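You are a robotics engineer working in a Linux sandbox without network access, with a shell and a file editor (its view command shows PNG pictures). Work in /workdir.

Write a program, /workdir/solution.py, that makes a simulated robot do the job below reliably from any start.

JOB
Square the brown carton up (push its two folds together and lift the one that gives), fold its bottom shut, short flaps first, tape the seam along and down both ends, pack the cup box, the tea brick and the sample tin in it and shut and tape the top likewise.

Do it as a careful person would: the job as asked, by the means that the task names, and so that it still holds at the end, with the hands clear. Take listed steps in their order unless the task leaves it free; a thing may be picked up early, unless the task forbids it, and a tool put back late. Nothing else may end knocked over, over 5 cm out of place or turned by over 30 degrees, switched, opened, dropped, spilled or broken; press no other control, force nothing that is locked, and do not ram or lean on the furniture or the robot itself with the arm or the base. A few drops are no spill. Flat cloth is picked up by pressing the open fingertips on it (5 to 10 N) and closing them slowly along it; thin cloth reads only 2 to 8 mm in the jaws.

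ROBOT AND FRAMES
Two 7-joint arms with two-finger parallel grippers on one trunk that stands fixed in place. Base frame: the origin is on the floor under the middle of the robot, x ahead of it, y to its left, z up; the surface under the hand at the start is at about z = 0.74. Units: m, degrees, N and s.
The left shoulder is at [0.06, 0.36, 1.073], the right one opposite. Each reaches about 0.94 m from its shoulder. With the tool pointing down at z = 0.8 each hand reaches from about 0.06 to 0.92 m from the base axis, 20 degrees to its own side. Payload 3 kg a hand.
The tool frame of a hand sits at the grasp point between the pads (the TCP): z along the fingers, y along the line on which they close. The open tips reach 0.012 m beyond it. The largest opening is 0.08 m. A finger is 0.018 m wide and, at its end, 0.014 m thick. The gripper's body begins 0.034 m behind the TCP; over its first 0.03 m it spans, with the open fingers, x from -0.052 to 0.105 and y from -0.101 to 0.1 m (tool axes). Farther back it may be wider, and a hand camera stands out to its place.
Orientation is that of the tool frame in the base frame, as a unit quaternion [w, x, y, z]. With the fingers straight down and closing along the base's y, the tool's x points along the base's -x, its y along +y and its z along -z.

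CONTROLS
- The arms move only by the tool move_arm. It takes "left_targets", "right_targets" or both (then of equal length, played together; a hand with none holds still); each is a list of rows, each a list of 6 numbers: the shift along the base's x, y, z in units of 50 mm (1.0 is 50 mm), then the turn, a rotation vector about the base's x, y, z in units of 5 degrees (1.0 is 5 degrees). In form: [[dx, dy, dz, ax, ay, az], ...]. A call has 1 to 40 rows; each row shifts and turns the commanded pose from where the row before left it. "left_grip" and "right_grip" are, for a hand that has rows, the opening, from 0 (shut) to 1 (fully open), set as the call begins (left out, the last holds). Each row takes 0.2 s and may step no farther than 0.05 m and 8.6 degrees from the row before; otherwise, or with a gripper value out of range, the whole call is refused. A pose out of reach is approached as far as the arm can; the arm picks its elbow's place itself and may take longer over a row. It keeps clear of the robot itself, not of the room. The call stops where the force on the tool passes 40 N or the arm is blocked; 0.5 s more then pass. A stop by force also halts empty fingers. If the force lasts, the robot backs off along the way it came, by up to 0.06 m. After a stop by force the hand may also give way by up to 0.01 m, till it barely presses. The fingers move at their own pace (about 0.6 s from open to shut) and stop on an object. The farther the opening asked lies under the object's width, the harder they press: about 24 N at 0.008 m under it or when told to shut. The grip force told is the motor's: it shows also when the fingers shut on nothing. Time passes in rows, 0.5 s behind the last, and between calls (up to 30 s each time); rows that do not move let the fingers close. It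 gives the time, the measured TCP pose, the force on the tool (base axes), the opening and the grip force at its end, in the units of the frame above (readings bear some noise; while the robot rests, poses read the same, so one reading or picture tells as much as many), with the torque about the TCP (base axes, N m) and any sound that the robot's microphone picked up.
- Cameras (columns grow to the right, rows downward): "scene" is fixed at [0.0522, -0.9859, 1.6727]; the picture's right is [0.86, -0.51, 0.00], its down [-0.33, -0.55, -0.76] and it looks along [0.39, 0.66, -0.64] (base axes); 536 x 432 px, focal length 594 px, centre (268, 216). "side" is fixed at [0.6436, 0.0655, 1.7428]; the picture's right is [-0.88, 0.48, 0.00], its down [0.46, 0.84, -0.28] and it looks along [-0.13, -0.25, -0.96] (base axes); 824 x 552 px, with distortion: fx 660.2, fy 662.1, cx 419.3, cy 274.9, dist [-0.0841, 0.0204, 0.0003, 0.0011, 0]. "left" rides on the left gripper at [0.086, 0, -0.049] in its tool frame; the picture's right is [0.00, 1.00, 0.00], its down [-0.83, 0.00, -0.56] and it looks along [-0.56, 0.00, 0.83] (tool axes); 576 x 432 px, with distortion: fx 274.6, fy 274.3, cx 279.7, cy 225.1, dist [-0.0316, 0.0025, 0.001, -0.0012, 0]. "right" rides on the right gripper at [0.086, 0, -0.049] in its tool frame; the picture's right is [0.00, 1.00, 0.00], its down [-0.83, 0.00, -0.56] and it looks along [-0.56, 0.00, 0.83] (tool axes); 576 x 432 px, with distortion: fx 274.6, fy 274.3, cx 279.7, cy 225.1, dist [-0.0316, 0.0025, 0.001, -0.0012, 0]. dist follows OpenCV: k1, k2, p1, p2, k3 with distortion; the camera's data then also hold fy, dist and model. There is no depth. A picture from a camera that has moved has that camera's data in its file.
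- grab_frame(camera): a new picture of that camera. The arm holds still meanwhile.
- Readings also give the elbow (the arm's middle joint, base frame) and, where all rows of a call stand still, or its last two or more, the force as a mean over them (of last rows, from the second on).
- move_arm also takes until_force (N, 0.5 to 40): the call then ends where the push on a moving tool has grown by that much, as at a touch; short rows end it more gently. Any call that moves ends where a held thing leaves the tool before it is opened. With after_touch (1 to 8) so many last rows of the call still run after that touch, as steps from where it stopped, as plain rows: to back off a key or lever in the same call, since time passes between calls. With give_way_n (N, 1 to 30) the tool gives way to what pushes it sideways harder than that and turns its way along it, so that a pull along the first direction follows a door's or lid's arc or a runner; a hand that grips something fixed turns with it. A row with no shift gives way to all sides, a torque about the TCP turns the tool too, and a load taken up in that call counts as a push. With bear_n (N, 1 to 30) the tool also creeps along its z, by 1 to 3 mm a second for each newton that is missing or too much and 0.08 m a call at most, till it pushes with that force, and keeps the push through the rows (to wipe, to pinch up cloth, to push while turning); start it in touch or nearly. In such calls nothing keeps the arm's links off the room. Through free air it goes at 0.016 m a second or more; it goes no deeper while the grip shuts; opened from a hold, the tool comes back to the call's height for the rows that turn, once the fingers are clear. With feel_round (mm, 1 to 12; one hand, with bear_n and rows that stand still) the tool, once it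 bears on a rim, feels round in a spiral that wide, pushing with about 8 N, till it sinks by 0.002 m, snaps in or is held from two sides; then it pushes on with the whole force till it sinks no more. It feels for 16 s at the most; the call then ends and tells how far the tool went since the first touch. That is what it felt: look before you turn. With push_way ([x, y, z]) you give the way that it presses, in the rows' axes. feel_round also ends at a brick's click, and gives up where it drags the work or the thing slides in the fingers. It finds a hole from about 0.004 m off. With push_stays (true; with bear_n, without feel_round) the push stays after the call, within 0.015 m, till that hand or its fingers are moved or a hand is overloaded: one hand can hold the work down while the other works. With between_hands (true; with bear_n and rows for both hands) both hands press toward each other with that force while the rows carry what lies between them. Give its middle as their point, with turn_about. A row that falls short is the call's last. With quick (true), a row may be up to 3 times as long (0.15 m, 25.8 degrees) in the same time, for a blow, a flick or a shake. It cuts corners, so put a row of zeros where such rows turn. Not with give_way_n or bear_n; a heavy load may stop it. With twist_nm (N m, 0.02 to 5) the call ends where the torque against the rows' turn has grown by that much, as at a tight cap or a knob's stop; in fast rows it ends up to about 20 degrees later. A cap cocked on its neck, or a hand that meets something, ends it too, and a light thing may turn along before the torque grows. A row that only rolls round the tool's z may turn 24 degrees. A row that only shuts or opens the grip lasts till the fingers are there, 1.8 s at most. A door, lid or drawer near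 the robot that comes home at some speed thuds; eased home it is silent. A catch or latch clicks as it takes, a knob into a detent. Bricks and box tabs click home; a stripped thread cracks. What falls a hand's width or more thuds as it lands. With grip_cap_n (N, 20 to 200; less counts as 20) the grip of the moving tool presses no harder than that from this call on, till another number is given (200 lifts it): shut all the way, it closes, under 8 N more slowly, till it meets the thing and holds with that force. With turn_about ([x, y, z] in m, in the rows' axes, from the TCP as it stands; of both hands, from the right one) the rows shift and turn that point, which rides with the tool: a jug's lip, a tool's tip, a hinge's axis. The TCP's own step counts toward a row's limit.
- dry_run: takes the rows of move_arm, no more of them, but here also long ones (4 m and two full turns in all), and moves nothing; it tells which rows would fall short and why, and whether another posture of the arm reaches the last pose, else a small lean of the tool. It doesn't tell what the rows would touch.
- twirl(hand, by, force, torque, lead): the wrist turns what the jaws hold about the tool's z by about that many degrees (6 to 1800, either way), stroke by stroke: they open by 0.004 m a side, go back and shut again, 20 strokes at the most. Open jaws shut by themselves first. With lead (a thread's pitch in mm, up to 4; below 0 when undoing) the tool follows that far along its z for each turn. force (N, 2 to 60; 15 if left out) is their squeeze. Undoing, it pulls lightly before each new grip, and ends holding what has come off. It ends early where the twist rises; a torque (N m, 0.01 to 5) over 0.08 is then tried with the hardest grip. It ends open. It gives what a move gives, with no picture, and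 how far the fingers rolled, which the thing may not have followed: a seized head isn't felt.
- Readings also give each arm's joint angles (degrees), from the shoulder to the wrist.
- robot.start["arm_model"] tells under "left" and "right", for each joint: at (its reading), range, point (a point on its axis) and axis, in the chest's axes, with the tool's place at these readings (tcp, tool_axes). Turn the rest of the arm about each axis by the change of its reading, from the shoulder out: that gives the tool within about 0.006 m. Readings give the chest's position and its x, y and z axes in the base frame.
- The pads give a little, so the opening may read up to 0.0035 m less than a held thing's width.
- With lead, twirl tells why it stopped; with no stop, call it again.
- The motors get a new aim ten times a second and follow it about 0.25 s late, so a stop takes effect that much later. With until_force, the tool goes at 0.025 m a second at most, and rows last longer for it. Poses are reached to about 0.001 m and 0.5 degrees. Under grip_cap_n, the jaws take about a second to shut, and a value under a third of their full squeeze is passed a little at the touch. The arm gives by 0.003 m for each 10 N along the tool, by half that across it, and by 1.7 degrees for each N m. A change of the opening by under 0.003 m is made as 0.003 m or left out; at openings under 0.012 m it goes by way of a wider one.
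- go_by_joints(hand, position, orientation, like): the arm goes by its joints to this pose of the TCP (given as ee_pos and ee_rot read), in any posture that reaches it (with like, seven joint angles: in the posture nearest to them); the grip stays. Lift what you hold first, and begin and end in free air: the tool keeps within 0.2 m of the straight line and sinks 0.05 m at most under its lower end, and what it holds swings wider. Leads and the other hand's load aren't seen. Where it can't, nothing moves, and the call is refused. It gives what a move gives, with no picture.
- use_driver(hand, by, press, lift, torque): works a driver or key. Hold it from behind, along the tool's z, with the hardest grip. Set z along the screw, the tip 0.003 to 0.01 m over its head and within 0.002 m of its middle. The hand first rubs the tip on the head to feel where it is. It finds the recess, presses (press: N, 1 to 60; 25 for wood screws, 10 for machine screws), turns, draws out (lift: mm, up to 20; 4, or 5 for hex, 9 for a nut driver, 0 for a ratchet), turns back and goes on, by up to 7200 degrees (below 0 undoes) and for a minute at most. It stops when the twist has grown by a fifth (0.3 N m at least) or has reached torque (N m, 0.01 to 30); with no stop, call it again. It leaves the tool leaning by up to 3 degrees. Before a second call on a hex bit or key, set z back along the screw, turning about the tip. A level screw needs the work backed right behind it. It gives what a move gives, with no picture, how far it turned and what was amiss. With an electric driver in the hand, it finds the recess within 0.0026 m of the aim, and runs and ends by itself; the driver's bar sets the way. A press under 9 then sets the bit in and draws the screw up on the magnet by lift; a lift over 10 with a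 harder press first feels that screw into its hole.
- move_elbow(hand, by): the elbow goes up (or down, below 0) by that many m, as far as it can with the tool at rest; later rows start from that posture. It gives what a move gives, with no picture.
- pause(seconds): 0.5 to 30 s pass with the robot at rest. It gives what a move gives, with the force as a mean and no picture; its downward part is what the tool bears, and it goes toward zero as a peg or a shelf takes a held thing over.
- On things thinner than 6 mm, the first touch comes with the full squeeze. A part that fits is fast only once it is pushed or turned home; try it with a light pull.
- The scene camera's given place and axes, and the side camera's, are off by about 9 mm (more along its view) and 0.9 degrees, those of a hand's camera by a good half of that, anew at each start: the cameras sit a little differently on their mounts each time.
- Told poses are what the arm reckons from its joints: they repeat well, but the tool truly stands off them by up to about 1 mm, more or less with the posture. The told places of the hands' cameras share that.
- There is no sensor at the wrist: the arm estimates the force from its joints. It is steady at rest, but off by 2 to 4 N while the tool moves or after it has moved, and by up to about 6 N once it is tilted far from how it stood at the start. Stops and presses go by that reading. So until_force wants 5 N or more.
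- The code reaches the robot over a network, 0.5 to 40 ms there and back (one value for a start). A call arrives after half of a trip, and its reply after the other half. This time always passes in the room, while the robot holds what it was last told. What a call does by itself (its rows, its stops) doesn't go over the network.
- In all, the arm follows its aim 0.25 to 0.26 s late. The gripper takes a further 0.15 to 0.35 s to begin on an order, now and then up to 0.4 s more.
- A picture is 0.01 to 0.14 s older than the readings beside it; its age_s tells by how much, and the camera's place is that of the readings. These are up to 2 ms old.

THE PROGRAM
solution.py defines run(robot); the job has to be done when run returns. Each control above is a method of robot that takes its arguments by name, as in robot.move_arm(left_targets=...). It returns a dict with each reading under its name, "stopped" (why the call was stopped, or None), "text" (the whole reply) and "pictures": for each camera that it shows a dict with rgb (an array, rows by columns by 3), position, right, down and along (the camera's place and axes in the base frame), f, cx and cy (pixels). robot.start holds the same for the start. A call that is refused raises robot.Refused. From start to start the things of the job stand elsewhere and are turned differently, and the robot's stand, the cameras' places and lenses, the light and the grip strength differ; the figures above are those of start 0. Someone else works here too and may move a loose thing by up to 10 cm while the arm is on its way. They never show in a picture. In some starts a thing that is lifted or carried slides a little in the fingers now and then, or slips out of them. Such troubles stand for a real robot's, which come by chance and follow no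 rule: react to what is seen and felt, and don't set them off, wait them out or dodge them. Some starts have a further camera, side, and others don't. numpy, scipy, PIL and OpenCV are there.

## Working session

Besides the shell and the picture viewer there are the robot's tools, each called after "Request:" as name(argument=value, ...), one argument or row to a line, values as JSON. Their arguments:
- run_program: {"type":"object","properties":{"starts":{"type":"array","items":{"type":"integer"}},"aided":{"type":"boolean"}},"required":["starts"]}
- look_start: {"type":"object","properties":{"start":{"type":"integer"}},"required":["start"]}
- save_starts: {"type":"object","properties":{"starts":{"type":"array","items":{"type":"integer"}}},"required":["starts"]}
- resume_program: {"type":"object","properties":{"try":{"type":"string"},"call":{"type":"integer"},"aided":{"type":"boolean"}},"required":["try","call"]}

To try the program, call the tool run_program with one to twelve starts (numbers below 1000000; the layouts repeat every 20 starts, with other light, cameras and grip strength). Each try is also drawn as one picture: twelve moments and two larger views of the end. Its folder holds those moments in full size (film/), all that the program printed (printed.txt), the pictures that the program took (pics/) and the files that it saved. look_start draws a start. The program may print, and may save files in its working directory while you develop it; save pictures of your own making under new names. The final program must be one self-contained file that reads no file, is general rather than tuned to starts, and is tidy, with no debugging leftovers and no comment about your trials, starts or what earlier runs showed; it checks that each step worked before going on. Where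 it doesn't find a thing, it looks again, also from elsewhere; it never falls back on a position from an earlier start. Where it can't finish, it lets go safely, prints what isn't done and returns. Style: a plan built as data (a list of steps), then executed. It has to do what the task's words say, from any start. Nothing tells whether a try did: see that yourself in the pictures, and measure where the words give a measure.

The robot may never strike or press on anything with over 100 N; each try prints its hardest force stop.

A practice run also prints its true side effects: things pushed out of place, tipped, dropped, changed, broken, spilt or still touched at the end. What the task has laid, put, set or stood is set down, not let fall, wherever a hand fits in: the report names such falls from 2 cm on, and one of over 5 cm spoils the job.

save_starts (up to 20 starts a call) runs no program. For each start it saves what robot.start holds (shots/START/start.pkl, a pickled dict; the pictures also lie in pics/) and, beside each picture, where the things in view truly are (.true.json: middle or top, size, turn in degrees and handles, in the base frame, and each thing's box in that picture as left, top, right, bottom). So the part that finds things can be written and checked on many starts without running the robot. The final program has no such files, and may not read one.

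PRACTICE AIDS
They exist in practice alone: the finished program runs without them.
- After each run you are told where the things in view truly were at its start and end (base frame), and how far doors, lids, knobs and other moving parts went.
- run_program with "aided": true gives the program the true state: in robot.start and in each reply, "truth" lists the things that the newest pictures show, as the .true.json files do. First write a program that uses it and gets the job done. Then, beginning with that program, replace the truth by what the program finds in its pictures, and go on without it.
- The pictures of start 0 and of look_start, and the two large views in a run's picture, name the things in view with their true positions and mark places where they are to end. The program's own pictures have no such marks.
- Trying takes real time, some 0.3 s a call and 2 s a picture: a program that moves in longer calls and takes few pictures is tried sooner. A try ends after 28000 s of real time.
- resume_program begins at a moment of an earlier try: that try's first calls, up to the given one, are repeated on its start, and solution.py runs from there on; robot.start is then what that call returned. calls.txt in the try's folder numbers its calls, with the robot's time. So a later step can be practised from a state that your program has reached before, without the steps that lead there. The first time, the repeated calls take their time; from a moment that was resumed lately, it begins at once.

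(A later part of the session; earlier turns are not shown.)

```bash
cd /workdir && cat src/c_view.py src/d_find.py
```

```text
# ------------------------------------------------------------------------------------- cameras

CAMERA_PLACE = vec(0.086, 0, -0.049)
CAMERA_AXES = np.column_stack([Y, unit([-0.826, 0, -0.5636]), unit([-0.5636, 0, 0.826])])
FINGERTIPS = np.array([[-0.0073, -0.0493, 0.006], [-0.0073, 0.0493, 0.006]])
FINGER_HULL = [(x, y, z) for x in (-0.013, 0.013)
               for y, z in ((-0.004, 0.015), (0.017, 0.015), (-0.004, -0.04), (0.04, -0.04))]

# A colour is a stretch in the plane of log(R/G) and log(B/G), the tolerance around it,
# and its range of log(G), all relative to the grey of the table.
COLOURS = {
    'table': ((0, 0), (0, 0), 0.07, -0.75, 0.33),
    'card': ((0.21, -0.31), (0.33, -0.50), 0.16, -2.0, 0.6),
    'tape': ((0.38, -0.66), (0.50, -0.85), 0.14, -1.5, 0.6),
    'red': ((0.65, -0.08), (1.1, -0.08), 0.25, -1.8, 0.4),
    'red or tape': ((0.5, -0.8), (0.9, -0.2), 0.45, -2.2, 0.6),
    'blue': ((-0.25, 0.35), (-0.65, 0.7), 0.2, -2.0, 0.3),
    'green': ((-0.27, -0.17), (-0.7, -0.3), 0.16, -2.4, 0.1),
    'deep green': ((-0.32, -0.24), (-0.6, -0.3), 0.085, -2.4, 0.1),
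    'cream': ((0.085, -0.18), (0.05, -0.225), 0.08, -1.3, 1.0),
    'lit cream': ((0.085, -0.18), (0.085, -0.18), 0.07, -0.25, 1.0),
}


def aim_camera(eye, target, down):
    """Hand pose that puts its camera at `eye`, looking at `target`, with `down` toward the fingers."""
    along = unit(target - eye)
    down = unit(down - along * (down @ along))
    rot = np.column_stack([np.cross(down, along), down, along]) @ CAMERA_AXES.T
    return eye - rot @ CAMERA_PLACE, rot


class View:
    """An undistorted picture of a hand camera, and the place it was taken from."""

    def __init__(self, picture, opening):
        self.lens = np.array([[picture['f'], 0, picture['cx']],
                              [0, picture.get('fy', picture['f']), picture['cy']], [0, 0, 1]])
        raw = np.ascontiguousarray(picture['rgb'])
        self.rgb = cv2.undistort(raw, self.lens, np.array(picture.get('dist', np.zeros(5)), float))
        self.told_eye = np.array(picture['position'], float)
        self.told_axes = Rotation.from_matrix(
            np.column_stack([picture['right'], picture['down'], picture['along']])).as_matrix()
        self.correct(np.zeros(6))
        self.clear = np.full(raw.shape[:2], 1, np.uint8)
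        self.opening = opening
        self.tint = self.light = None

    def correct(self, error):
        """Applies the camera's mounting error: a shift and a rotation vector in its own axes."""
        self.eye = self.told_eye + self.told_axes @ error[:3]
        self.axes = self.told_axes @ Rotation.from_rotvec(error[3:]).as_matrix()
        return self

    def develop(self, error, grey):
        """Corrects the place, takes the colours relative to the table's grey and masks the fingers."""
        self.correct(error)
        level = np.log(cv2.GaussianBlur(self.rgb.astype(np.float32), (0, 0), 0.7) + 8) - grey.astype(np.float32)
        self.light = level[..., 1]
        self.tint = np.dstack([level[..., 0] - self.light, level[..., 2] - self.light])
        for side in (1, -1):
            finger = [(x, side * (self.opening / 2 + y), z) for x, y, z in FINGER_HULL]
            self.hide(self.from_hand(np.array(finger)))
        return self

    def hide(self, points):
        cv2.fillConvexPoly(self.clear, cv2.convexHull(self.project(points).astype(np.int32)), 0)

    def colour(self, name):
        """How much each pixel is of one of the COLOURS, from 0 to 1."""
        first, last, tolerance, darkest, brightest = COLOURS[name]
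        span = np.subtract(last, first).astype(np.float32)
        offset = self.tint - np.float32(first)
        along = np.clip(offset @ span / (span @ span + 1e-9), 0, 1)
        miss = np.linalg.norm(offset - along[..., None] * span, axis=2) / tolerance
        lit = np.minimum(self.light - darkest, brightest - self.light) / 0.1
        return np.clip(1.5 - miss, 0, 1) * np.clip(0.5 + lit, 0, 1)

    def mask(self, colours):
        """Where the first of these colours is, and the others close by it."""
        main = self.colour(colours[0])
        near = cv2.dilate(main, np.ones((21, 21), np.uint8))
        return np.max([main] + [np.minimum(self.colour(name), near) for name in colours[1:]], axis=0)

    def sample(self, image, points):
        """Values of `image` at the points' pixels, and whether these are in view."""
        pixels = self.project(points).astype(np.float32).reshape(-1, points.shape[-2], 2)
        values = cv2.remap(image, pixels, None, cv2.INTER_LINEAR)
        seen = cv2.remap(self.clear, pixels, None, cv2.INTER_NEAREST)
        return values.reshape(points.shape[:-1]), seen.reshape(points.shape[:-1]) > 0

    def from_hand(self, points):
        """Base coordinates of points given in the frame of the hand that carries the camera."""
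        return self.told_eye + (points - CAMERA_PLACE) @ CAMERA_AXES @ self.told_axes.T

    def project(self, points):
        p = (np.asarray(points) - self.eye) @ self.axes @ self.lens.T
        return p[..., :2] / np.maximum(p[..., 2:], 1e-3)

    def rays(self, pixels):
        pixels = np.asarray(pixels, float)
        return np.insert(pixels, 2, 1, axis=-1) @ np.linalg.inv(self.lens).T @ self.axes.T

    def on_plane(self, pixels, z):
        rays = self.rays(pixels)
        return self.eye + rays * (z - self.eye[2]) / np.minimum(rays[..., 2:], -1e-3)


def table_grey(views):
    """The logarithm of the table's colour as one camera sees it."""
    levels = []
    for view in views:
        pixels = np.dstack(np.meshgrid(np.arange(0, view.rgb.shape[1], 4), np.arange(0, 300, 4)))
        level = np.log(view.rgb[pixels[..., 1], pixels[..., 0]] + 8.0)
        spot = view.on_plane(pixels, TABLE)
        middle = (np.abs(spot[..., 0] - 0.48) < 0.14) & (np.abs(spot[..., 1] + 0.1) < 0.5)
        levels.append(level[middle & (np.ptp(level, axis=2) < 0.25)])
    return np.median(np.vstack(levels), axis=0)


def fingertip_pixels(views):
    """Centres of the two black fingertips, which alone stay dark in all of the views."""
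    grey = np.max([cv2.cvtColor(v.rgb, cv2.COLOR_RGB2GRAY) for v in views], axis=0)
    centres = []
    for col, row in views[0].project(views[0].from_hand(FINGERTIPS)).astype(int):
        top, left = max(row - 70, 0), max(col - 70, 0)
        window = grey[top:row + 70, left:col + 70]
        dark = window < 0.55 * np.percentile(window, 6) + 0.45 * np.percentile(window, 45)
        labels, count = ndimage.label(ndimage.binary_opening(dark, iterations=4))
        sizes = ndimage.sum_labels(dark, labels, range(1, count + 1))
        centres.append(vec(*ndimage.center_of_mass(labels == 1 + np.argmax(sizes))[::-1]) + (left, top))
    return np.array(centres)


def mounting_error(views):
    """The camera's error on its mount, from the fingertips and from features seen in several views."""
    sift = cv2.SIFT_create(contrastThreshold=0.02, enable_precise_upscale=True)
    features = [sift.detectAndCompute(cv2.cvtColor(v.rgb, cv2.COLOR_RGB2GRAY), None) for v in views]
    pairs = []
    for (a, (keys_a, desc_a)), (b, (keys_b, desc_b)) in itertools.combinations(zip(views, features), 2):
        good = [m for m, n in cv2.BFMatcher().knnMatch(desc_a, desc_b, k=2) if m.distance < 0.8 * n.distance]
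        pix_a = np.array([keys_a[m.queryIdx].pt for m in good]).reshape(-1, 2)
        pix_b = np.array([keys_b[m.trainIdx].pt for m in good]).reshape(-1, 2)
        moved = np.linalg.norm(pix_a - pix_b, axis=1) > 4
        pairs.append((a, b, pix_a[moved], pix_b[moved]))
    tips = fingertip_pixels(views)
    spread = vec(0.004, 0.004, 0.004, 0.008, 0.008, 0.008)

    def epipolar_misses():
        out = []
        for a, b, pix_a, pix_b in pairs:
            base, ray_a, ray_b = b.eye - a.eye, a.rays(pix_a), b.rays(pix_b)
            line_a, line_b = np.cross(ray_b, base) @ a.axes, np.cross(base, ray_a) @ b.axes
            norm = np.sqrt((line_a[:, :2] ** 2 + line_b[:, :2] ** 2).sum(1))
            out.append((np.cross(base, ray_a) * ray_b).sum(1) / norm * a.lens[0, 0])
        return np.concatenate(out)

    def residuals(scaled, keep, gate):
        for view in views:
            view.correct(scaled * spread)
        misses = epipolar_misses()[keep]
        softened = misses / np.sqrt(1 + (3 * misses / gate) ** 2)
        tip_misses = views[0].project(views[0].from_hand(FINGERTIPS)) - tips
        return np.r_[softened, 3 * tip_misses.ravel(), 0.5 * scaled]

    scaled = np.zeros(6)
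    for gate in (15, 5, 2):
        keep = np.abs(epipolar_misses()) < gate
        scaled = optimize.least_squares(residuals, scaled, args=(keep, gate)).x
    return scaled * spread


# ----------------------------------------------------------------------------- shapes of things

LENGTH, WIDTH = 0.204, 0.144        # of the carton, between the middles of its walls
WALL, FLAP, CARD = 0.111, 0.071, 0.0035
GOODS = {'cup box': (0.1, 0.054, 0.044), 'tea brick': (0.09, 0.052, 0.026), 'sample tin': (0.055, 0.055, 0.044)}
GUN_REEL = vec(-0.106, 0.0605, 0)   # the gun's frame: roller at 0, x toward the nose, y up in use
GUN_MIDDLE = 0.029                  # the height of its middle plane as it lies


def block(xs, ys, zs):
    return np.array(list(itertools.product(xs, ys, zs)), float)


GUN_HANDLE = block((-0.294, -0.165), (0.0234, 0.0446), (-0.0125, 0.0145))


def cylinder(radius, zs, centre=(0, 0)):
    return np.array([(centre[0] + radius * cos(a), centre[1] + radius * sin(a), z)
                     for a in range(0, 360, 15) for z in zs])


@dataclass
class Thing:
    """Something on the table. `form(*joints)` lists its convex parts, in its own frame."""
    form: callable
    colours: tuple
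    period: int = 360               # its looks repeat after this turn
    joints: tuple = ()
    slack: tuple = ()               # how far each joint may be from its expected value
    bulk: tuple = ()                # further parts, which are not of its colours
    screens: tuple = ()             # such parts that may hide its outline
    mark: tuple = ()                # a narrower colour, which tells it from things that look alike
    size: tuple = ()
    roll: int = 0                   # about its length: 180 upside down, 90 or -90 on edge
    x: float = 0.0
    y: float = 0.0
    yaw: float = 0.0
    quality: float = 0.0

    @property
    def place(self):
        return vec(self.x, self.y, TABLE)

    def placed(self, parts):
        rot = turn(Z, self.yaw)
        return [part @ rot.T + self.place for part in parts]

    def parts(self, whole=False):
        return self.placed([*self.form(*self.joints), *(self.bulk + self.screens if whole else ())])

    def moved(self, place, yaw):
        return replace(self, x=place[0], y=place[1], yaw=yaw)


def flat_carton():
    """The flat carton. Its x points to the fold that gives, its y to the top flaps."""
    parts = [block((-0.1695, 0.1695), (-0.0555, 0.0555), (0.002, 0.011)),
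             block((-0.1673, 0.1673), (-0.125, 0.125), (0.002, 0.011))]
    for part in parts:
        part[1::2, 2] += 0.02 * part[1::2, 0]
    return Thing(lambda: parts, ('card',), 180)


def lying_tube(angle):
    """The carton on its front wall, turned like the flat one. `angle` is how far its side walls have risen."""
    def form(angle):
        lean = vec(cos(angle), 0, sin(angle)) * WIDTH
        front = block((-LENGTH / 2, LENGTH / 2), (-0.125, 0.125), (0,)) - lean * X / 2
        return [np.vstack([front, front + lean + Z * CARD])]
    return Thing(form, ('card',), 180, (angle,), (15,))


def box(length, width, height, short=None, long=None):
    """The carton as a box. Its upper flaps, if given, lean inward from upright by these angles."""
    def form(shear, *angles):
        x, y = length / 2 - 0.0027, width / 2 - 0.0027     # its corners are open by the card's thickness
        parts = [block((-x, x), (-y, y), (0, height))]
        for out, angle in zip((Y, -Y, X, -X), angles):
            along = np.cross(Z, out)
            hinge = out * (LENGTH if out[0] else WIDTH) / 2 + Z * (height - (0.004 if out[0] else 0))
            tip = hinge + FLAP * (Z * cos(angle) - out * sin(angle))
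            half = along * ((WIDTH if out[0] else LENGTH) / 2 - 0.004)
            parts.append(np.array([hinge + half, hinge - half, tip + half, tip - half]))
        return [part + np.outer(part[:, 1], X) * sin(shear) for part in parts]

    angles = (() if long is None else (long, long)) + (() if short is None else (short, short))
    return Thing(form, ('card', 'tape'), 180, (0, *angles), (3, *[20] * len(angles)),
                 size=(length, width, height))


def good(name, size):
    """One of the goods, lying so that it has this length, width and height."""
    length, width, height = size
    if name != 'sample tin':
        body = block((-length / 2, length / 2), (-width / 2, width / 2), (0, height))
    elif length == width:
        body = cylinder(width / 2, (0, height))
    else:
        body = cylinder(height / 2, (-width / 2, width / 2)) @ turn(X, 90).T + Z * height / 2
    colours = {'sample tin': ('green', 'cream'), 'cup box': ('blue',), 'tea brick': ('cream',)}[name]
    return Thing(lambda: [body], colours, 180, mark=('deep green',) if 'green' in colours else (), size=size)


def gun():
    """The tape gun, lying right side up and known by its red handle and hub."""
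    parts = [GUN_HANDLE + Z * GUN_MIDDLE, cylinder(0.0363, (0.0543,), GUN_REEL)]
    rest = np.vstack([cylinder(0.056, (0, 0.058), GUN_REEL), cylinder(0.014, (0, 0.058)),
                      block((-0.18, -0.01), (0.015, 0.04), (0, 0.058))])
    return Thing(lambda: parts, ('red',), bulk=(rest,))


def fallen_gun(roll):
    """The tape gun's reel, roller, handle and grey side plate, at rest after a roll about its length."""
    reel, roller = cylinder(0.054, (-0.025, 0.025), GUN_REEL), cylinder(0.013, (-0.025, 0.025))
    plate = np.insert([(-0.184, 0.015), (-0.184, 0.079), (-0.075, 0.079), (0.013, 0.003), (0, -0.013)], 2, -GUN_MIDDLE, axis=1)
    rot = turn(Y, {90: -7, -90: -21.5}.get(roll, 0)) @ turn(X, roll)
    floor = Z * ((reel @ rot.T)[:, 2].min() - 0.004 * (roll > -90))
    *parts, plate = [part @ rot.T - floor for part in (reel, roller, GUN_HANDLE, plate)]
    return Thing(lambda: parts, ('red or tape',), screens=(plate,), roll=roll)


# ------------------------------------------------------------------------------- finding things

CELL = 0.004
GRID = np.dstack(np.meshgrid(np.arange(0.12, 0.96, CELL), np.arange(-0.9, 0.7, CELL), indexing='ij'))


def near(place, radius):
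    return np.linalg.norm(GRID - place[:2], axis=2) < radius


def paint(shape, polygons, origin):
    """A map of that shape on which the convex hulls of the polygons are set."""
    image = np.zeros(shape, np.uint8)
    for points in polygons:
        cells = (np.asarray(points)[:, :2] - origin)[:, ::-1] / CELL
        cv2.fillConvexPoly(image, cv2.convexHull(np.round(cells * 8).astype(np.int32)), 1, shift=3)
    return image


def plan_view(views, images, z):
    """The mean of the views' images on the level plane at z, and how many of them see each cell."""
    samples = [view.sample(image, np.insert(GRID, 2, z, axis=2)) for view, image in zip(views, images)]
    count = sum(seen.astype(np.float32) for _, seen in samples)
    return sum(values * seen for values, seen in samples) / np.maximum(count, 1), count


def guesses(views, masks, thing, allowed, count=4):
    """The likeliest poses of the thing, by matching its ground plan to the views."""
    heights = np.vstack(thing.form(*thing.joints))[:, 2]
    seen, _ = plan_view(views, masks, TABLE + min(heights.max(), 0.05))
    reach = int(np.linalg.norm(np.vstack(thing.form(*thing.joints))[:, :2], axis=1).max() / CELL) + 6
    best, best_yaw = np.full(seen.shape, -1.0), np.zeros(seen.shape)
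    for yaw in range(0, thing.period, 6):
        inside = paint((2 * reach + 1,) * 2, thing.moved((0, 0), yaw).parts(), -reach * CELL)
        around = cv2.dilate(inside, np.ones((9, 9), np.uint8)) - inside
        kernel = inside / inside.sum() - 0.6 * around / around.sum()
        score = cv2.filter2D(seen, -1, kernel, borderType=cv2.BORDER_CONSTANT)
        best_yaw[score > best] = yaw
        best = np.maximum(best, score)
    best[~allowed] = -1
    poses = []
    while len(poses) < count and best.max() > 0.15:
        cell = np.unravel_index(best.argmax(), best.shape)
        poses.append(thing.moved(GRID[cell], best_yaw[cell]))
        best[np.linalg.norm(GRID - GRID[cell], axis=2) < 0.025] = -1
    return poses


def outline(view, thing):
    """Points on the silhouette, as weights on the parts' corners, and its outward normals there."""
    parts = thing.parts()
    screens = [cv2.convexHull(view.project(part).astype(np.float32)) for part in thing.placed(thing.screens)]
    corners = view.project(np.vstack(parts))
    starts = np.cumsum([0] + [len(part) for part in parts])
    hulls = [a + cv2.convexHull(corners[a:b].astype(np.float32), returnPoints=False).ravel()
             for a, b in zip(starts, starts[1:])]
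    weights, normals = [], []
    for hull in hulls:
        others = screens + [corners[other].astype(np.float32) for other in hulls if other is not hull]
        for a, b in zip(hull, np.roll(hull, -1)):
            edge = corners[b] - corners[a]
            normal = vec(edge[1], -edge[0]) / (np.linalg.norm(edge) + 1e-9)
            count = int(min(np.linalg.norm(edge) / 6 + 0.7, 40))
            for share in (np.arange(count) + 0.5) / max(count, 1):
                beyond = tuple(corners[a] + share * edge + 3 * normal)
                if all(cv2.pointPolygonTest(other, beyond, False) < 0 for other in others):
                    row = np.zeros(len(corners))
                    row[a], row[b] = 1 - share, share
                    weights.append(row)
                    normals.append(normal)
    return np.reshape(weights, (-1, len(corners))), np.reshape(normals, (-1, 2))


def edges(view, mask, thing, reach):
    """For the silhouette's points in view: weights, normals, the nearest edge's pixel, its contrast."""
    weights, normals = outline(view, thing)
    pixels = view.project(weights @ np.vstack(thing.parts()))
    offsets = np.arange(-reach - 3, reach + 4)
    probes = (pixels[:, None] + normals[:, None] * offsets[:, None]).astype(np.float32)
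    if not len(probes):
        return weights, normals, pixels, np.zeros(0)
    profile = cv2.remap(mask, probes, None, cv2.INTER_LINEAR)
    in_view = cv2.remap(view.clear, probes, None, cv2.INTER_NEAREST)[:, reach:reach + 7].all(axis=1)
    windows = np.lib.stride_tricks.sliding_window_view(profile, 7, axis=1)
    contrast = (windows[..., :3] - windows[..., 4:]).mean(axis=2)
    pick = np.argmax(contrast - 0.2 * np.abs(offsets[3:-3]) / reach, axis=1)
    rows = np.arange(len(pick))
    falls = np.maximum(-np.diff(windows[rows, pick], axis=1), 0)
    offset = pick - reach + falls @ np.arange(-2.5, 3) / (falls.sum(axis=1) + 1e-6)
    found = pixels + normals * offset[:, None]
    return weights[in_view], normals[in_view], found[in_view], contrast[rows, pick][in_view]


def fit(views, masks, thing):
    """Draws the thing's silhouette onto the edges in the views; its quality is the share that lies on one."""
    start = np.r_[thing.x, thing.y, thing.yaw, thing.joints]
    scale = np.r_[0.03, 0.03, 15, thing.slack]

    def posed(change):
        x, y, yaw, *joints = start + change * scale
        return replace(thing, x=x, y=y, yaw=yaw, joints=tuple(joints))

    def misses(change, matches):
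        corners = np.vstack(posed(change).parts())
        return np.concatenate([((view.project(weights @ corners) - found) * normals).sum(axis=1)
                               for view, (weights, normals, found, _) in zip(views, matches)])

    change = np.zeros(len(start))
    for reach in (20, 14, 9, 5, 3):
        matches = [edges(view, mask, posed(change), reach) for view, mask in zip(views, masks)]
        strong = np.concatenate([contrast for *_, contrast in matches]) > 0.35
        if strong.sum() < max(8, 3 * len(views)):
            return replace(thing, quality=0)
        change = optimize.least_squares(lambda c: np.r_[misses(c, matches)[strong], 2 * c], change,
                                        loss='soft_l1', f_scale=reach / 5, max_nfev=8).x
    on_edge = strong & (np.abs(misses(change, matches)) < 2.5)
    return replace(posed(change), quality=on_edge.sum() / (len(on_edge) + 5))


def locate(views, variants, allowed, expected=None):
    """The variant and pose that suit the views best, looked for on the allowed cells; or None."""
    mark, colours = variants[0].mark, variants[0].colours
    masks = [view.mask(colours) for view in views]
    marked = [view.mask(mark + colours) for view in views] if mark else masks
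    starts = [guess for thing in variants for guess in guesses(views, marked, thing, allowed)]
    if expected is not None:
        starts = [replace(guess, yaw=expected.yaw + wrap(guess.yaw - expected.yaw, 180) * own)
                  for guess in starts for own in (0, 1)]
        starts += [thing.moved(expected.place, expected.yaw) for thing in variants]
    return max((fit(views, masks, start) for start in starts), key=lambda thing: thing.quality, default=None)


def printed_end_first(views, flat):
    """The flat carton, turned so that its x points to the end that bears the red print."""
    spots = np.dstack(np.meshgrid(np.arange(0, 0.15, 0.002), np.arange(-0.03, 0.03, 0.002), 0.012)).reshape(1, -1, 3)

    def redness(yaw):
        samples = [view.sample(view.tint.sum(axis=2), spots @ turn(Z, yaw).T + flat.place) for view in views]
        values = np.concatenate([values[seen] for values, seen in samples])
        return np.percentile(values, 93) - np.median(values) if len(values) > 300 else 0.06

    return replace(flat, yaw=wrap(max((flat.yaw, flat.yaw + 180), key=redness)))


def bare_table(views, things):
    """The cells of the table that are empty but for these things."""
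    looks = []
    for view in views:
        slope = np.hypot(*np.gradient(cv2.GaussianBlur(view.light, (0, 0), 1.0)))
        looks.append(cv2.GaussianBlur(view.colour('table'), (0, 0), 1.0) * np.clip(2 - slope / 0.03, 0, 1))
        for part in [part for thing in things for part in thing.parts(whole=True)]:
            middle = part.mean(axis=0)
            view.hide(part + 0.008 * np.sign(part - middle))
    bare, count = plan_view(views, looks, TABLE)
    covered = paint(bare.shape, [part for thing in things for part in thing.parts(whole=True)], GRID[0, 0])
    distance = CELL * ndimage.distance_transform_edt(covered == 0)
    covered = (distance < 0.012) | (distance < 0.05) & (count < 2)
    bare = ndimage.binary_opening((bare > 0.55) & (count > 0) | covered, np.ones((5, 5)))
    labels, _ = ndimage.label(bare)
    return labels == np.bincount(labels[bare]).argmax()
```

```bash
cd /workdir && cat src/e_layout.py src/g_main.py
```

```text
# ------------------------------------------------------------------------- sharing out the table

# Rectangles (xs, ys) around a spot, which the carton and the hands sweep low over the table.
WORK_ZONE = [((-0.13, 0.18), (-0.27, 0.235)), ((-0.035, 0.035), (0, 0.285))]
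TAPING_ZONE = [((-0.1, 0.19), (-0.16, 0.13))]
FLAT_FROM_WORK = vec(0, -0.047, 0)  # squaring up brings the carton's middle back by this

# The outermost low points of an open hand, in its own frame.
HAND_POINTS = np.vstack([block((-0.009, 0.009), (-0.05, -0.036, 0.036, 0.05), (0.012,)),
                         block((-0.025, 0.025), (-0.101, -0.07, 0.07, 0.101), (-0.036,)),
                         block((0.105,), (-0.02, 0.02), (-0.034,)), block((-0.052,), (-0.02, 0.02), (-0.047,))])


def cover(polygons):
    return paint(GRID.shape[:2], polygons, GRID[0, 0]) > 0


def ground_plans(things):
    return cover([part for thing in things for part in thing.parts(whole=True)])


def look_up(chart, points):
    return ndimage.map_coordinates(chart, np.moveaxis((points[..., :2] - GRID[0, 0]) / CELL, -1, 0),
                                   order=1, mode='nearest')


def rectangles(zone, place=np.zeros(3), yaw=0):
    return [block(xs, ys, (0,)) @ turn(Z, yaw).T + place for xs, ys in zone]


def overlap(chart, polygons):
    """For each cell, the area in which the polygons, put there, would overlap the chart's cells."""
    reach = int(np.abs(np.vstack(polygons)[:, :2]).max() / CELL) + 2
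    kernel = paint((2 * reach + 1,) * 2, polygons, -reach * CELL).astype(np.float32)
    return np.round(cv2.filter2D(chart.astype(np.float32), -1, kernel, borderType=cv2.BORDER_REPLICATE)) * CELL ** 2


def cheapest(cost):
    return vec(*GRID[np.unravel_index(cost.argmin(), cost.shape)], TABLE)


class Table:
    """What stands on the table and stays there."""

    def __init__(self, bare):
        bare = ~ndimage.binary_propagation(ndimage.binary_erosion(~bare, np.ones((5, 5))), mask=~bare)     # without shadows' edges
        self.edge = float(np.median(GRID[bare.argmax(axis=0), 0, 0][bare.any(axis=0)]))
        self.taken = ~bare & (GRID[..., 0] > self.edge + 0.015)
        slope = 1.4 * CELL * ndimage.distance_transform_edt(self.taken)
        self.heights = np.where(self.taken, np.maximum(slope, 0.055), 0)

    def clash(self, place, rot, others):
        """How deep an open hand in this pose would reach into anything."""
        heights = self.heights
        for part in [part for thing in others for part in thing.parts(whole=True)]:
            heights = np.maximum(heights, cover([part]) * (part[:, 2].max() - TABLE))
        points = HAND_POINTS @ rot.T + place
        return max(0, (look_up(ndimage.maximum_filter(heights, 3), points) - (points[:, 2] - TABLE)).max())

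    def drag_way(self, flat, goal, others):
        """Poses (x, y, yaw) that lead the flat carton to its goal with the most room on the way."""
        taken = self.taken | ground_plans(others)
        room = CELL * (ndimage.distance_transform_edt(~taken) - ndimage.distance_transform_edt(taken))
        rim = np.array([complex(x, y) for x in np.linspace(-0.17, 0.17, 18) for y in np.linspace(-0.125, 0.125, 13)
                        if abs(x) > 0.169 or abs(y) > 0.124])
        start = vec(flat.x, flat.y, flat.yaw)
        whole = vec(goal.x - flat.x, goal.y - flat.y, wrap(goal.yaw - flat.yaw))
        ways = []
        for share, dx, dy, turns in itertools.product((0, 0.5, 1), (0, -0.03, -0.06, -0.09), (0, -0.04, 0.04),
                                                      ((0, 1), (0.5, 0.5), (0, 0), (1, 1))):
            stops = [start, *(start + whole * (share, share, done) + (dx, dy, 0) for done in turns), start + whole]
            steps = [int(np.abs((b - a) / (0.012, 0.012, 4)).max()) + 1 for a, b in zip(stops, stops[1:])]
            way = np.vstack([start] + [np.linspace(a, b, n + 1)[1:] for a, b, n in zip(stops, stops[1:], steps)])
            points = (way[:, :1] + 1j * way[:, 1:2]) + rim * np.exp(1j * np.radians(way[:, 2:]))
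            tight = np.maximum(0.015 - look_up(room, np.dstack([points.real, points.imag])).min(axis=1), 0)
            overhang = max(0, max(self.edge + 0.08, 0.37) - way[:, 0].min())
            ways.append((len(way) + 100 * tight.sum() + 3000 * (tight.max() + overhang), way))
        return min(ways, key=lambda entry: entry[0])[1]


@dataclass
class Layout:
    work: np.ndarray                # where the carton is folded, rolled and packed
    taping: np.ndarray
    flat: Thing                     # the flat carton, lying ready
    needed: np.ndarray              # the cells that the goods have to keep off


def parking_place(table, needed, thing, others):
    """The thing, moved to the nearest place off the needed cells where fingers fit round it; or None."""
    def fingers(other):
        return [((-0.016, 0.016), (-other.size[1] / 2 - 0.028, other.size[1] / 2 + 0.028))]

    body = [((-thing.size[0] / 2 - 0.008, thing.size[0] / 2 + 0.008), (-thing.size[1] / 2 - 0.006, thing.size[1] / 2 + 0.006))]
    solid = table.taken | ground_plans(others)
    reserved = cover([part for other in others if other.size and not other.joints and not (needed & ground_plans([other])).any()
                      for part in rectangles(fingers(other), other.place, other.yaw)])
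    barred = solid | needed | reserved | (GRID[..., 0] < table.edge + 0.01)
    crowded = ndimage.gaussian_filter(solid.astype(np.float32), 0.03 / CELL)
    options = []
    for yaw in (0, 90):
        fits = (overlap(barred, rectangles(body, yaw=yaw)) + overlap(solid, rectangles(fingers(thing), yaw=yaw)) == 0)
        fits &= (np.abs(GRID[..., 0] - 0.55) < 0.2) & (np.abs(GRID[..., 1] - 0.22) < 0.2)
        cost = np.where(fits, np.linalg.norm(GRID - thing.place[:2], axis=2) + 0.1 * crowded, np.inf)
        options.append((cost.min() + abs(wrap(yaw - thing.yaw, 180)) / 3000, thing.moved(cheapest(cost), yaw)))
    cost, parked = min(options, key=lambda option: option[0])
    return parked if cost < np.inf else None


def in_the_way(things, needed):
    """Names of the goods that lie on needed cells, the largest first."""
    return [name for name in GOODS if (needed & ground_plans([things[name]])).any()]


def lay_out(table, things):
    """Chooses the spots for the work: within easy reach, clear of what stays, with few goods to move."""
    x, y = GRID[..., 0], GRID[..., 1]
    fixed = table.taken | ground_plans([things['tape gun']])
    cost = 3000 * overlap(fixed, rectangles(WORK_ZONE)) + 30 * np.abs(x - 0.5) + 8 * np.abs(y + 0.05)
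    cost += sum(0.3 * (overlap(ground_plans([things[name]]), rectangles(WORK_ZONE)) > 0) for name in GOODS)
    cost[(x < max(0.42, table.edge + 0.12)) | (x > 0.54) | (y < -0.2) | (y > 0.06)] = np.inf
    while cost.min() < np.inf:
        work = cheapest(cost)
        cost[near(work, 0.015)] = np.inf
        taping_cost = 3000 * overlap(table.taken, rectangles(TAPING_ZONE)) + 30 * np.abs(x - 0.49) + 15 * np.abs(y + 0.03)
        taping_cost[(x < max(0.425, table.edge + 0.1)) | (np.abs(y - work[1] - 0.03) > 0.075)] = np.inf
        taping = cheapest(taping_cost)
        flat = things['carton'].moved(work + FLAT_FROM_WORK, -90)
        way = table.drag_way(things['carton'], flat, [things['tape gun']])
        swept = ndimage.binary_dilation(ground_plans([flat.moved(pose, pose[2]) for pose in way]), iterations=3)
        needed = swept | cover(rectangles(WORK_ZONE, work) + rectangles(TAPING_ZONE, taping))
        trial = dict(things)
        for name in in_the_way(things, needed):
            trial[name] = parking_place(table, needed, trial.pop(name), [t for t in trial.values() if t])
        if all(trial.values()):
            return Layout(work, taping, flat, needed)
    raise Failed('the table has no room for the work')


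# ------------------------------------------------------------------------------------- the plan


@dataclass
class Step:
    text: str
    action: callable
    check: callable = None          # looks whether it worked; without one, the action has looked itself
    tries: int = 3


def looks(yaw, *size, **flaps):
    return partial(carton_is, shape=box(*size, **flaps), yaw=yaw)


def packing(name, colour, way):
    return Step(f'pack the {name}', partial(pack, name=name, way=way),
                partial(is_packed, name=name, colour=colour), tries=6)


def taping(face, height):
    return Step(f'tape the {face}', partial(tape, height=height), partial(is_taped, height=height), tries=7)


PLAN = [
    Step('survey the table', survey),
    Step('make room for the carton', park_goods, room_is_made, tries=6),
    Step('lay the flat carton ready', lay_ready),
    Step('square the carton up', square_up, is_square, tries=5),
    Step('stand it bottom up',
         partial(roll, way=1, half=OUTER[0] / 2, heights=(0.0735, 0.1255), grasp=(-0.015, 0.04), lean=45, yaw=-90),
         looks(-90, *OUTER, HIGH, short=0, long=0)),
    Step('fold the short bottom flaps', fold_short_bottom, looks(-90, *OUTER, HIGH, long=0)),
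    Step('turn its seam away from the robot', swing_round, looks(0, *OUTER, HIGH, long=0)),
    Step('fold the long bottom flaps', partial(fold_long, hinge=HIGH, start=0), looks(0, *OUTER, HIGH, long=52)),
    Step('set it for taping the bottom', partial(twist, spot='taping', yaw=TAPING_YAW, height=HIGH),
         looks(TAPING_YAW, *OUTER, HIGH, long=52)),
    taping('bottom', HIGH),
    Step('set it straight', partial(twist, spot='work', yaw=0, height=HIGH), looks(0, *OUTER, HIGH + 0.002)),
    Step('roll it onto its end', partial(roll, way=-1, half=OUTER[1] / 2, heights=(0.092, 0.104), grasp=(-0.005, 0.048)),
         looks(0, HIGH + 0.002, OUTER[1], OUTER[0])),
    Step('roll it upright', partial(roll, way=-1, half=OUTER[1] / 2, heights=(0.104, 0.092), grasp=(-0.012, 0.035)),
         looks(0, *OUTER, LOW, short=0, long=0)),
    Step('open its top wide', splay, looks(0, *OUTER, LOW, short=0, long=-56)),
    packing('cup box', 'blue', [(0.019, 0.875, 180, 0), (0.034, 0.872, 180, 0), (0.034, 0.816, 180, 0)]),
    packing('tea brick', 'lit cream', [(0, 0.875, 140, 0), (0, 0.872, 90, 0), (0, 0.822, 90, 0)]),
    packing('sample tin', 'green', [(-0.046, 0.878, 0, 15), (-0.063, 0.875, 0, 24), (-0.063, 0.853, 0, 24),
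                                    (-0.068, 0.84, 0, 15), (-0.068, 0.823, 0, 15)]),
    Step('fold the short top flaps', fold_short_top, goods_are_covered),
    Step('fold the long top flaps', partial(fold_long, hinge=LOW, start=-60), looks(0, *OUTER, LOW, long=48)),
    Step('set it for taping the top', partial(twist, spot='taping', yaw=TAPING_YAW, height=LOW),
         looks(TAPING_YAW, *OUTER, LOW, long=48)),
    taping('top', LOW),
]


def withdraw(job):
    """Lifts the hands clear, puts back what one of them holds, and opens them."""
    arms = job.arms
    if arms.load and arms.load[1] == 'carton':
        arms.load = None
    for hand in HANDS:
        with suppress(Failed):
            if not arms.load:
                arms.grip(hand, min(arms.opening(hand) + 0.012, 0.08))
            arms.go(hand, at_height(arms.aim[hand][0], np.clip(arms.aim[hand][0][2] + 0.12, 1.0, 1.2)), step=0.025)
    name = arms.load and arms.load[1]
    with suppress(Failed):
        if name == 'tape gun':
            put_gun_back(job)
        elif name:
            set_down(job, name, job.things[name])


def carry_out(job, step):
    """Tries the step till it is seen to have worked. Tells whether it has."""
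    troubles = Failed, ValueError, job.arms.robot.Refused       # a ValueError comes from a picture that shows too little
    for _ in range(step.tries):
        try:
            step.action(job)
            if step.check is None:
                return True
        except troubles as trouble:
            print(f'{step.text}: {trouble}')
            if isinstance(trouble, Slipped):
                job.things[trouble.name].quality = 0
            withdraw(job)
        try:
            if step.check is not None and step.check(job):
                return True
        except troubles as trouble:
            print(f'{step.text}: {trouble}')
            break
    return False


def run(robot):
    job = Job(Arms(robot))
    for index, step in enumerate(PLAN):
        if not carry_out(job, step):
            withdraw(job)
            print('Not done:', '; '.join(left.text for left in PLAN[index:]))
            return
    print('All steps are done.')
```

```bash
cd /workdir && sed -n 1,380p src/f_steps.py
```

```text
# ------------------------------------------------------------------------------------- looking

OUTER = (LENGTH + CARD, WIDTH + CARD)
HIGH, LOW = 0.182, 0.113            # the long flaps' hinges: standing on the top flaps, and on the bottom

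# Views of the table for the left hand, mirrored for the right: eye, target, the picture's down.
SURVEY = [((0.33, 0.42, 1.25), (0.52, 0.38, TABLE), (1, 0, 0)),
          ((0.32, 0.24, 1.20), (0.55, 0.15, TABLE), (1, 0, 0)),
          ((0.50, 0.48, 1.20), (0.55, 0.22, TABLE), (0, -1, 0)),
          ((0.64, 0.36, 1.22), (0.52, 0.25, TABLE), (-1, -1, 0))]
SURVEY_SHIFTS = [(0, 0, 0), (0.05, -0.05, -0.05), (-0.02, 0.1, 0.02)]


@dataclass
class Job:
    """The arms, and all that has been found out so far."""
    arms: Arms
    optics: dict = field(default_factory=dict)      # hand: mounting error, the table's grey
    things: dict = field(default_factory=dict)      # name: the thing as last seen or moved
    table: Table = None
    layout: Layout = None
    gun_rest: Thing = None
    tours: int = 0

    @property
    def carton(self):
        return self.things['carton']

    def others(self, name):
        return [thing for key, thing in self.things.items() if key != name]

    def picture(self, hand):
        return View(self.arms.robot.grab_frame(camera=hand)['pictures'][hand], self.arms.opening(hand))

    def look(self, hand):
        return self.picture(hand).develop(*self.optics[hand])


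def tour(job):
    """Pictures of the table from all of the viewpoints, for each hand. Each tour is shifted against the last."""
    shift = vec(*SURVEY_SHIFTS[job.tours % len(SURVEY_SHIFTS)])
    job.tours += 1

    def pose(side, eye, target, down):
        return aim_camera(*(v * (1, side, 1) for v in (eye + shift, target + shift * (1, 1, 0), vec(*down))))

    views = {hand: [] for hand in HANDS}
    for viewpoint in SURVEY:
        job.arms.both(pose, [viewpoint], grip=0.08, slack=0.05)
        for hand in HANDS:
            views[hand].append(job.picture(hand))
    return views


def survey(job):
    """Calibrates the hand cameras, finds the five things and maps the table."""
    views = tour(job)
    for hand in HANDS:
        job.optics[hand] = mounting_error(views[hand]), table_grey(views[hand])
    views = [view.develop(*job.optics[hand]) for hand in HANDS for view in views[hand]]
    wanted = {'carton': [flat_carton()], 'tape gun': [gun()], **{n: [good(n, size)] for n, size in GOODS.items()}}
    for name, variants in wanted.items():
        found = locate(views, variants, near(vec(0.5, -0.1), 0.75))
        if found is None or found.quality < 0.55:
            raise Failed(f'the {name} was not found')
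        job.things[name] = found
    job.things['carton'] = printed_end_first(views, job.carton)
    job.gun_rest = replace(job.things['tape gun'])
    job.table = Table(bare_table(views, list(job.things.values())))
    job.layout = lay_out(job.table, job.things)


def stand_by(job, nudge=0.0):
    """Puts the open hands high to the left and right of the carton, their cameras on it."""
    middle = vec(np.clip(job.carton.x, 0.4, 0.6), np.clip(job.carton.y, -0.2, 0.12), 0.83)

    def pose(side):
        return aim_camera(middle + vec(0.03 + nudge, side * 0.28, 0.39), middle, -Y * side)

    job.arms.both(pose, [()], grip=0.08, slack=0.05)
    for hand in HANDS:
        job.arms.relax(hand)


def see_carton(job, *variants):
    """Finds the carton, in one of these shapes, around the place where it is expected."""
    for nudge in (0, -0.12, 0.06):
        stand_by(job, nudge)
        views = [job.look(hand) for hand in HANDS]
        found = locate(views, variants, near(job.carton.place, 0.16), job.carton)
        if found is not None and found.quality > 0.55:
            job.things['carton'] = found
            return views
    raise Failed('the carton is not as it should be')


def expect_carton(job, place, yaw):
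    job.things['carton'] = job.carton.moved(place, yaw)


def carton_is(job, shape, yaw):
    """Looks whether the carton has taken this shape and turn, or still has the shape last seen."""
    def kind(thing):
        return thing.size, len(thing.joints)

    see_carton(job, shape, job.carton)
    return (kind(job.carton) == kind(shape) and abs(wrap(job.carton.yaw - yaw, shape.period)) < 12
            and np.abs(np.subtract(job.carton.joints, shape.joints)).max() < 22)


# ------------------------------------------------------------------------------------- the goods


def see_thing(job, name, hand, find, hover):
    """Brings the hand over the thing till it is seen to lie where the hand waits for it.

    find(job) looks for it when it is lost; hover(thing) gives the hand's pose a little above the grip."""
    arms = job.arms
    for _ in range(6):
        if job.things[name].quality == 0:
            find(job)
        last = job.things[name]
        place, rot = hover(last)
        if np.linalg.norm(arms.aim[hand][0] - place) > 0.04:
            arms.go(hand, at_height(place, max(place[2] + 0.06, min(arms.aim[hand][0][2], 1.0))), rot)
        arms.go(hand, place, rot, grip=0.08)
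        found = locate([job.look(hand)], [last], near(last.place, 0.12), last)
        if found is None or found.quality < 0.5:
            arms.go(hand, at_height(place, 1.05))
            last.quality = 0
            continue
        job.things[name] = found
        if np.linalg.norm(found.place - last.place) < 0.012:
            return found
    raise Failed(f'the {name} could not be made out')


def search(job, name, variants):
    """Looks over the whole table for a thing that is not where it was expected."""
    views = [view.develop(*job.optics[hand]) for hand, taken in tour(job).items() for view in taken]
    for view in views:
        pixels = np.dstack(np.indices(view.clear.shape)[::-1])
        view.clear[look_up(job.table.heights, view.on_plane(pixels, TABLE + 0.01)) > 0.03] = 0
        for part in [part for thing in job.others(name) for part in thing.parts(whole=True)]:
            view.hide(part)
    reach, least = (0.47, 0.45) if name in GOODS else (0.2, 0.35)
    found = locate(views, variants, ~job.table.taken & (GRID[..., 1] < reach))
    if found is None or found.quality < least:
        raise Failed(f'the {name} was not found')
    job.things[name] = found


def ways_to_lie(name):
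    sizes = {(max(a, b), min(a, b), c) for a, b, c in itertools.permutations(GOODS[name])}
    return [good(name, size) for size in sorted(sizes, key=lambda size: size != GOODS[name])]


def grip_on_good(job, name, thing, depth, lean=0):
    """The left hand's pose that reaches `depth` below the thing's top and has the most room."""
    place = thing.place + Z * max(thing.size[2] + 0.012 - depth, 0.018)
    upright_tin = name == 'sample tin' and thing.size[0] == thing.size[1]
    yaws = range(-15, 250, 15) if upright_tin else [wrap(thing.yaw + half - 115) + 115 for half in (0, 180)]

    def cost(yaw):
        clash = job.table.clash(place, leaning(heading(yaw), lean), job.others(name))
        return 300 * clash + max(abs(yaw - 115) - 135, 0) + abs(yaw - 90) / 90

    return place, leaning(heading(min(yaws, key=cost)), lean)


def take_good(job, name, depth, lean=0):
    """Grips one of the goods `depth` below its top and lifts it."""
    arms = job.arms

    def hover(thing):
        place, rot = grip_on_good(job, name, thing, depth, lean)
        return at_height(place, TABLE + max(thing.size[2], 0.044) + 0.045), rot

    thing = see_thing(job, name, 'left', partial(search, name=name, variants=ways_to_lie(name)), hover)
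    arms.go('left', *hover(thing), grip=thing.size[1] + 0.018)
    arms.feel_to('left', *grip_on_good(job, name, thing, depth, lean), f'the {name} is not where it was seen')
    arms.grasp('left', name, thing.size[1])
    arms.shift('left', Z * 0.06, step=0.015)


def set_down(job, name, thing):
    """Sets the held one of the goods on the table, to lie like `thing`."""
    arms = job.arms
    place, rot = grip_on_good(job, name, thing, 0.028)
    arms.go('left', at_height(place, max(place[2] + 0.06, arms.aim['left'][0][2])), rot, step=0.025)
    arms.go('left', place + Z * 0.022, step=0.02)
    arms.go('left', place - Z * 0.003, step=0.003, until_force=6)
    arms.let_go()
    arms.go('left', at_height(place, 0.9))
    job.things[name] = thing


def park_goods(job):
    """Sets aside those of the goods that lie where the carton or the hands have to go."""
    for name in in_the_way(job.things, job.layout.needed):
        parked = parking_place(job.table, job.layout.needed, job.things[name], job.others(name))
        if parked is None:
            raise Failed(f'there is no room for the {name}')
        take_good(job, name, 0.028)
        set_down(job, name, parked)


def room_is_made(job):
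    return not in_the_way(job.things, job.layout.needed)


def pack(job, name, way):
    """Lowers a thing into the box as far as the hand goes, and lets go.

    `way` lists the hand's stops: how far along from the box's middle, how high, its turn against the box, its lean."""
    arms, carton = job.arms, job.carton

    def pose(along, z, camera, lean):
        return at_height(carton.place + heading(carton.yaw) * along, z), leaning(heading(carton.yaw + camera), lean)

    entry, *inside = [pose(*stop) for stop in way]
    take_good(job, name, 0.012, lean=way[-1][3])
    arms.go('left', at_height(arms.aim['left'][0], 0.965), step=0.025)
    arms.go('left', at_height(entry[0], 0.965), entry[1], step=0.025)
    arms.go('left', *entry, step=0.02)
    arms.move({'left': inside}, step=0.008, swing=4)
    if arms.pose('left')[0][2] > way[-1][1] + 0.013:
        raise Failed('the hand does not get deep enough into the box')
    arms.let_go()
    del job.things[name]
    arms.move({'left': [*inside[-2::-1], entry, (at_height(entry[0], 1.0), entry[1])]}, step=0.02)


def area_shown(job, views, colour, xs, height):
    """The area in which the views show that colour on a level strip across the box."""
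    strip = np.dstack(np.meshgrid(np.arange(*xs, 0.002), np.arange(-0.065, 0.065, 0.002), height))
    strip = strip @ turn(Z, job.carton.yaw).T + job.carton.place
    shown = np.max([np.multiply(*view.sample(view.colour(colour), strip)) for view in views], axis=0)
    return shown.sum() * 0.002 ** 2


def is_packed(job, name, colour):
    """Looks into the box for the thing's colour. Let go in there, it may lie hidden, if it is not on the table."""
    if area_shown(job, see_carton(job, job.carton), colour, (-0.095, 0.095), 0.05) > GOODS[name][0] ** 2 / 6:
        job.things.pop(name, None)
    elif name not in job.things:
        with suppress(Failed):
            search(job, name, ways_to_lie(name))
    return name not in job.things


def goods_are_covered(job):
    """Looks whether the short top flaps hide the goods that lie at the two ends of the box."""
    views = see_carton(job, box(*OUTER, LOW, long=-56))
    return all(area_shown(job, views, colour, xs, LOW) < 0.00015
               for colour in ('blue', 'green') for xs in ((-0.095, -0.045), (0.045, 0.095)))


# ------------------------------------------------------------------------------------ the carton


def lies_ready(job):
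    goal = job.layout.flat
    return np.linalg.norm(job.carton.place - goal.place) < 0.015 and abs(wrap(job.carton.yaw - goal.yaw)) < 5


def lay_ready(job):
    """Drags the flat carton under the fingertips to where it is squared, its folds to the left and right."""
    arms = job.arms
    for _ in range(9):
        job.things['carton'] = printed_end_first(see_carton(job, flat_carton()), job.carton)
        if lies_ready(job):
            return
        flat, goal = job.carton, job.layout.flat
        way = job.table.drag_way(flat, goal, job.others('carton'))
        way = [pose for pose in way if abs(pose[2] - flat.yaw) < 55]
        flip = min((0, 180), key=lambda flip: abs(wrap((flat.yaw + way[-1][2]) / 2 + flip + 125)))

        def pose(x, y, yaw, z):
            return vec(x, y, z) + heading(yaw) * 0.03, leaning(heading(yaw + flip), 0)

        arms.go('right', *pose(*way[0], 0.9))
        arms.go('right', *pose(*way[0], TABLE + 0.033))
        if not arms.go('right', *pose(*way[0], TABLE + 0.012), step=0.002, until_force=6):
            raise Failed('the carton was not felt')
        pressed = arms.aim['right'][0][2] - 0.003
        arms.move({'right': [pose(*point, pressed) for point in way]}, step=0.012, swing=3)
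        arms.shift('right', Z * 0.08)
        expect_carton(job, way[-1][:2], way[-1][2])
    raise Failed('the carton does not follow the hand')


# The fold that gives: angle of the side wall, slack for both hands, the pusher's lean, a drop of its grip.
RISING = [(8, 0, 0, 0), (15, 0.005, 0, 0), (25, 0.004, 0, 0.008), (35, 0.002, 10, 0),
          (45, 0.001, 25, 0), (55, 0, 35, 0), (62, 0, 40, 0), (68, 0, 40, 0)]


def square_up(job):
    """Pushes the two folds together, lifts the one that gives, and bends it past square so that it stays."""
    if not job.carton.joints and not lies_ready(job):
        lay_ready(job)
    arms, start = job.arms, job.carton
    u, last = heading(start.yaw), max((2, *start.joints))
    half = 0.098 + 0.072 * cos(last)
    blocker = leaning(-u, 6)

    def point(along, height):
        return start.place + u * along + Z * height

    def pusher(fold, lean):
        return fold - leaning(u, -lean) @ vec(-0.009, 0, 0.004), leaning(u, -lean)

    lean = np.interp(last, [row[0] for row in RISING], [row[2] for row in RISING])
    fold = point(half + 0.009, max(0.14 * sin(last), 0.016))
    arms.move({'left': [(point(-half - 0.02, 0.24), blocker), (point(-half - 0.016, 0.03), blocker)],
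               'right': [pusher(point(half + 0.03, 0.24), lean), pusher(fold + Z * 0.015, lean)]}, grip=0.048)
    arms.go('left', point(-half - 0.016, 0.017), step=0.004)
    arms.go('left', point(-half - 0.016, 0.006), step=0.001, until_force=6)
    arms.go('right', *pusher(fold, lean), step=0.005)
    rising = [row for row in RISING if row[0] > last + 4]
    squeeze = sum(row[1] for row in rising)
    if last < 10:
        if not arms.go('right', *pusher(fold - u * 0.038, 0), step=0.003, until_force=8):
            raise Failed('the fold was not felt')
        left, fold = arms.aim['left'][0], arms.aim['right'][0] - u * 0.009 - Z * 0.004
    else:
        left, fold = arms.aim['left'][0] + u * 0.01, fold - u * 0.012
    left, fold = left + u * squeeze, fold - u * squeeze
    arms.move({'left': [(left, blocker)], 'right': [pusher(fold, lean)]}, step=0.004)
    for angle, slack, lean, drop in rising:
        fold = fold + 0.14 * (u * (cos(angle) - cos(last)) + Z * (sin(angle) - sin(last))) + u * slack - Z * drop
        left, last = left - u * slack, angle
        arms.persist({'left': [(left, blocker)], 'right': [pusher(fold, lean)]}, step=0.008 if angle < 50 else 0.0025, swing=5)
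    if (arms.force('right') - arms.force('left')) @ u < 7:
        raise Failed('the fold has slipped off the fingers')

    # From here on the far wall leans on the back of the left hand, which gives way step by step.
    arms.go('left', left - u * 0.008 + Z * 0.002, step=0.003)
    for k, rise in enumerate((0.003, 0.005, 0.007, 0.008, 0.008, 0.007), 1):
        arms.persist({'left': [(left - u * (0.008 + 0.0066 * k) + Z * 0.004, blocker)],
                      'right': [pusher(fold + Z * rise - u * 0.012 * k, 40)]}, step=0.004)

    # Pressed onto the table, the carton needs no left hand to be dragged past square.
    pressing = dict(bear_n=18, push_way=[0, 0, -1], push_stays=True)
    arms.move({'right': [arms.aim['right']] * 8}, **pressing)
    arms.move({'left': [(left - u * 0.09 + Z * 0.04, blocker), (left - u * 0.2 + Z * 0.3, blocker)]})
    for k in range(2, 9):
        arms.shift('right', -u * 0.012, step=0.003, **pressing)
        if arms.pose('right')[0][2] < TABLE + 0.135 - 0.005 * k:
            raise Failed('the carton has sprung back')
    arms.wait(10)
    arms.shift('right', u * 0.075 + Z * 0.04, step=0.006)
    arms.shift('right', u * 0.02 + Z * 0.08)
    expect_carton(job, point(0.123 - half, 0), start.yaw)


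def is_square(job):
    see_carton(job, flat_carton(), *(lying_tube(angle) for angle in (25, 55, 87)))
    return bool(job.carton.joints) and job.carton.joints[0] > 78


def roll(job, way, half, heights, grasp, lean=42, yaw=0):
    """Clamps the carton between the hands and gives it a quarter turn, its top away from the robot or toward it.

    `half` is half its width, `heights` its middle's before and after, `grasp` the point held (ahead, up)."""
    arms, start, goal = job.arms, job.carton, job.layout.work
    wrist = turn(Y, -12 if way > 0 else 78) @ Z

    def pose(side, gap, angle=0, lift=0.0):
        share = angle / 90
        spin = turn(Z, wrap(start.yaw - yaw) * (1 - share)) @ turn(Y, way * angle)
        middle = start.place + (goal - start.place) * share
        middle[2] += heights[0] * cos(angle) + heights[1] * sin(angle) + lift
        return (middle + spin @ vec(grasp[0], side * (half + 0.014 + gap), grasp[1]),
                spin @ tool(-(Y * side * sin(lean) + wrist * cos(lean)), Y * side))

    arms.both(pose, [(0.07, 0, 0.17), (0.03, 0, 0.05), (0.02, 0)], grip=0.04)
    arms.both(pose, [(-0.004, 0)], step=0.005)
    arms.both(pose, [(-0.004, angle, 0.012) for angle in range(0, 91, 6)])
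    arms.both(pose, [(-0.004, 90, -0.001)], step=0.004)
```

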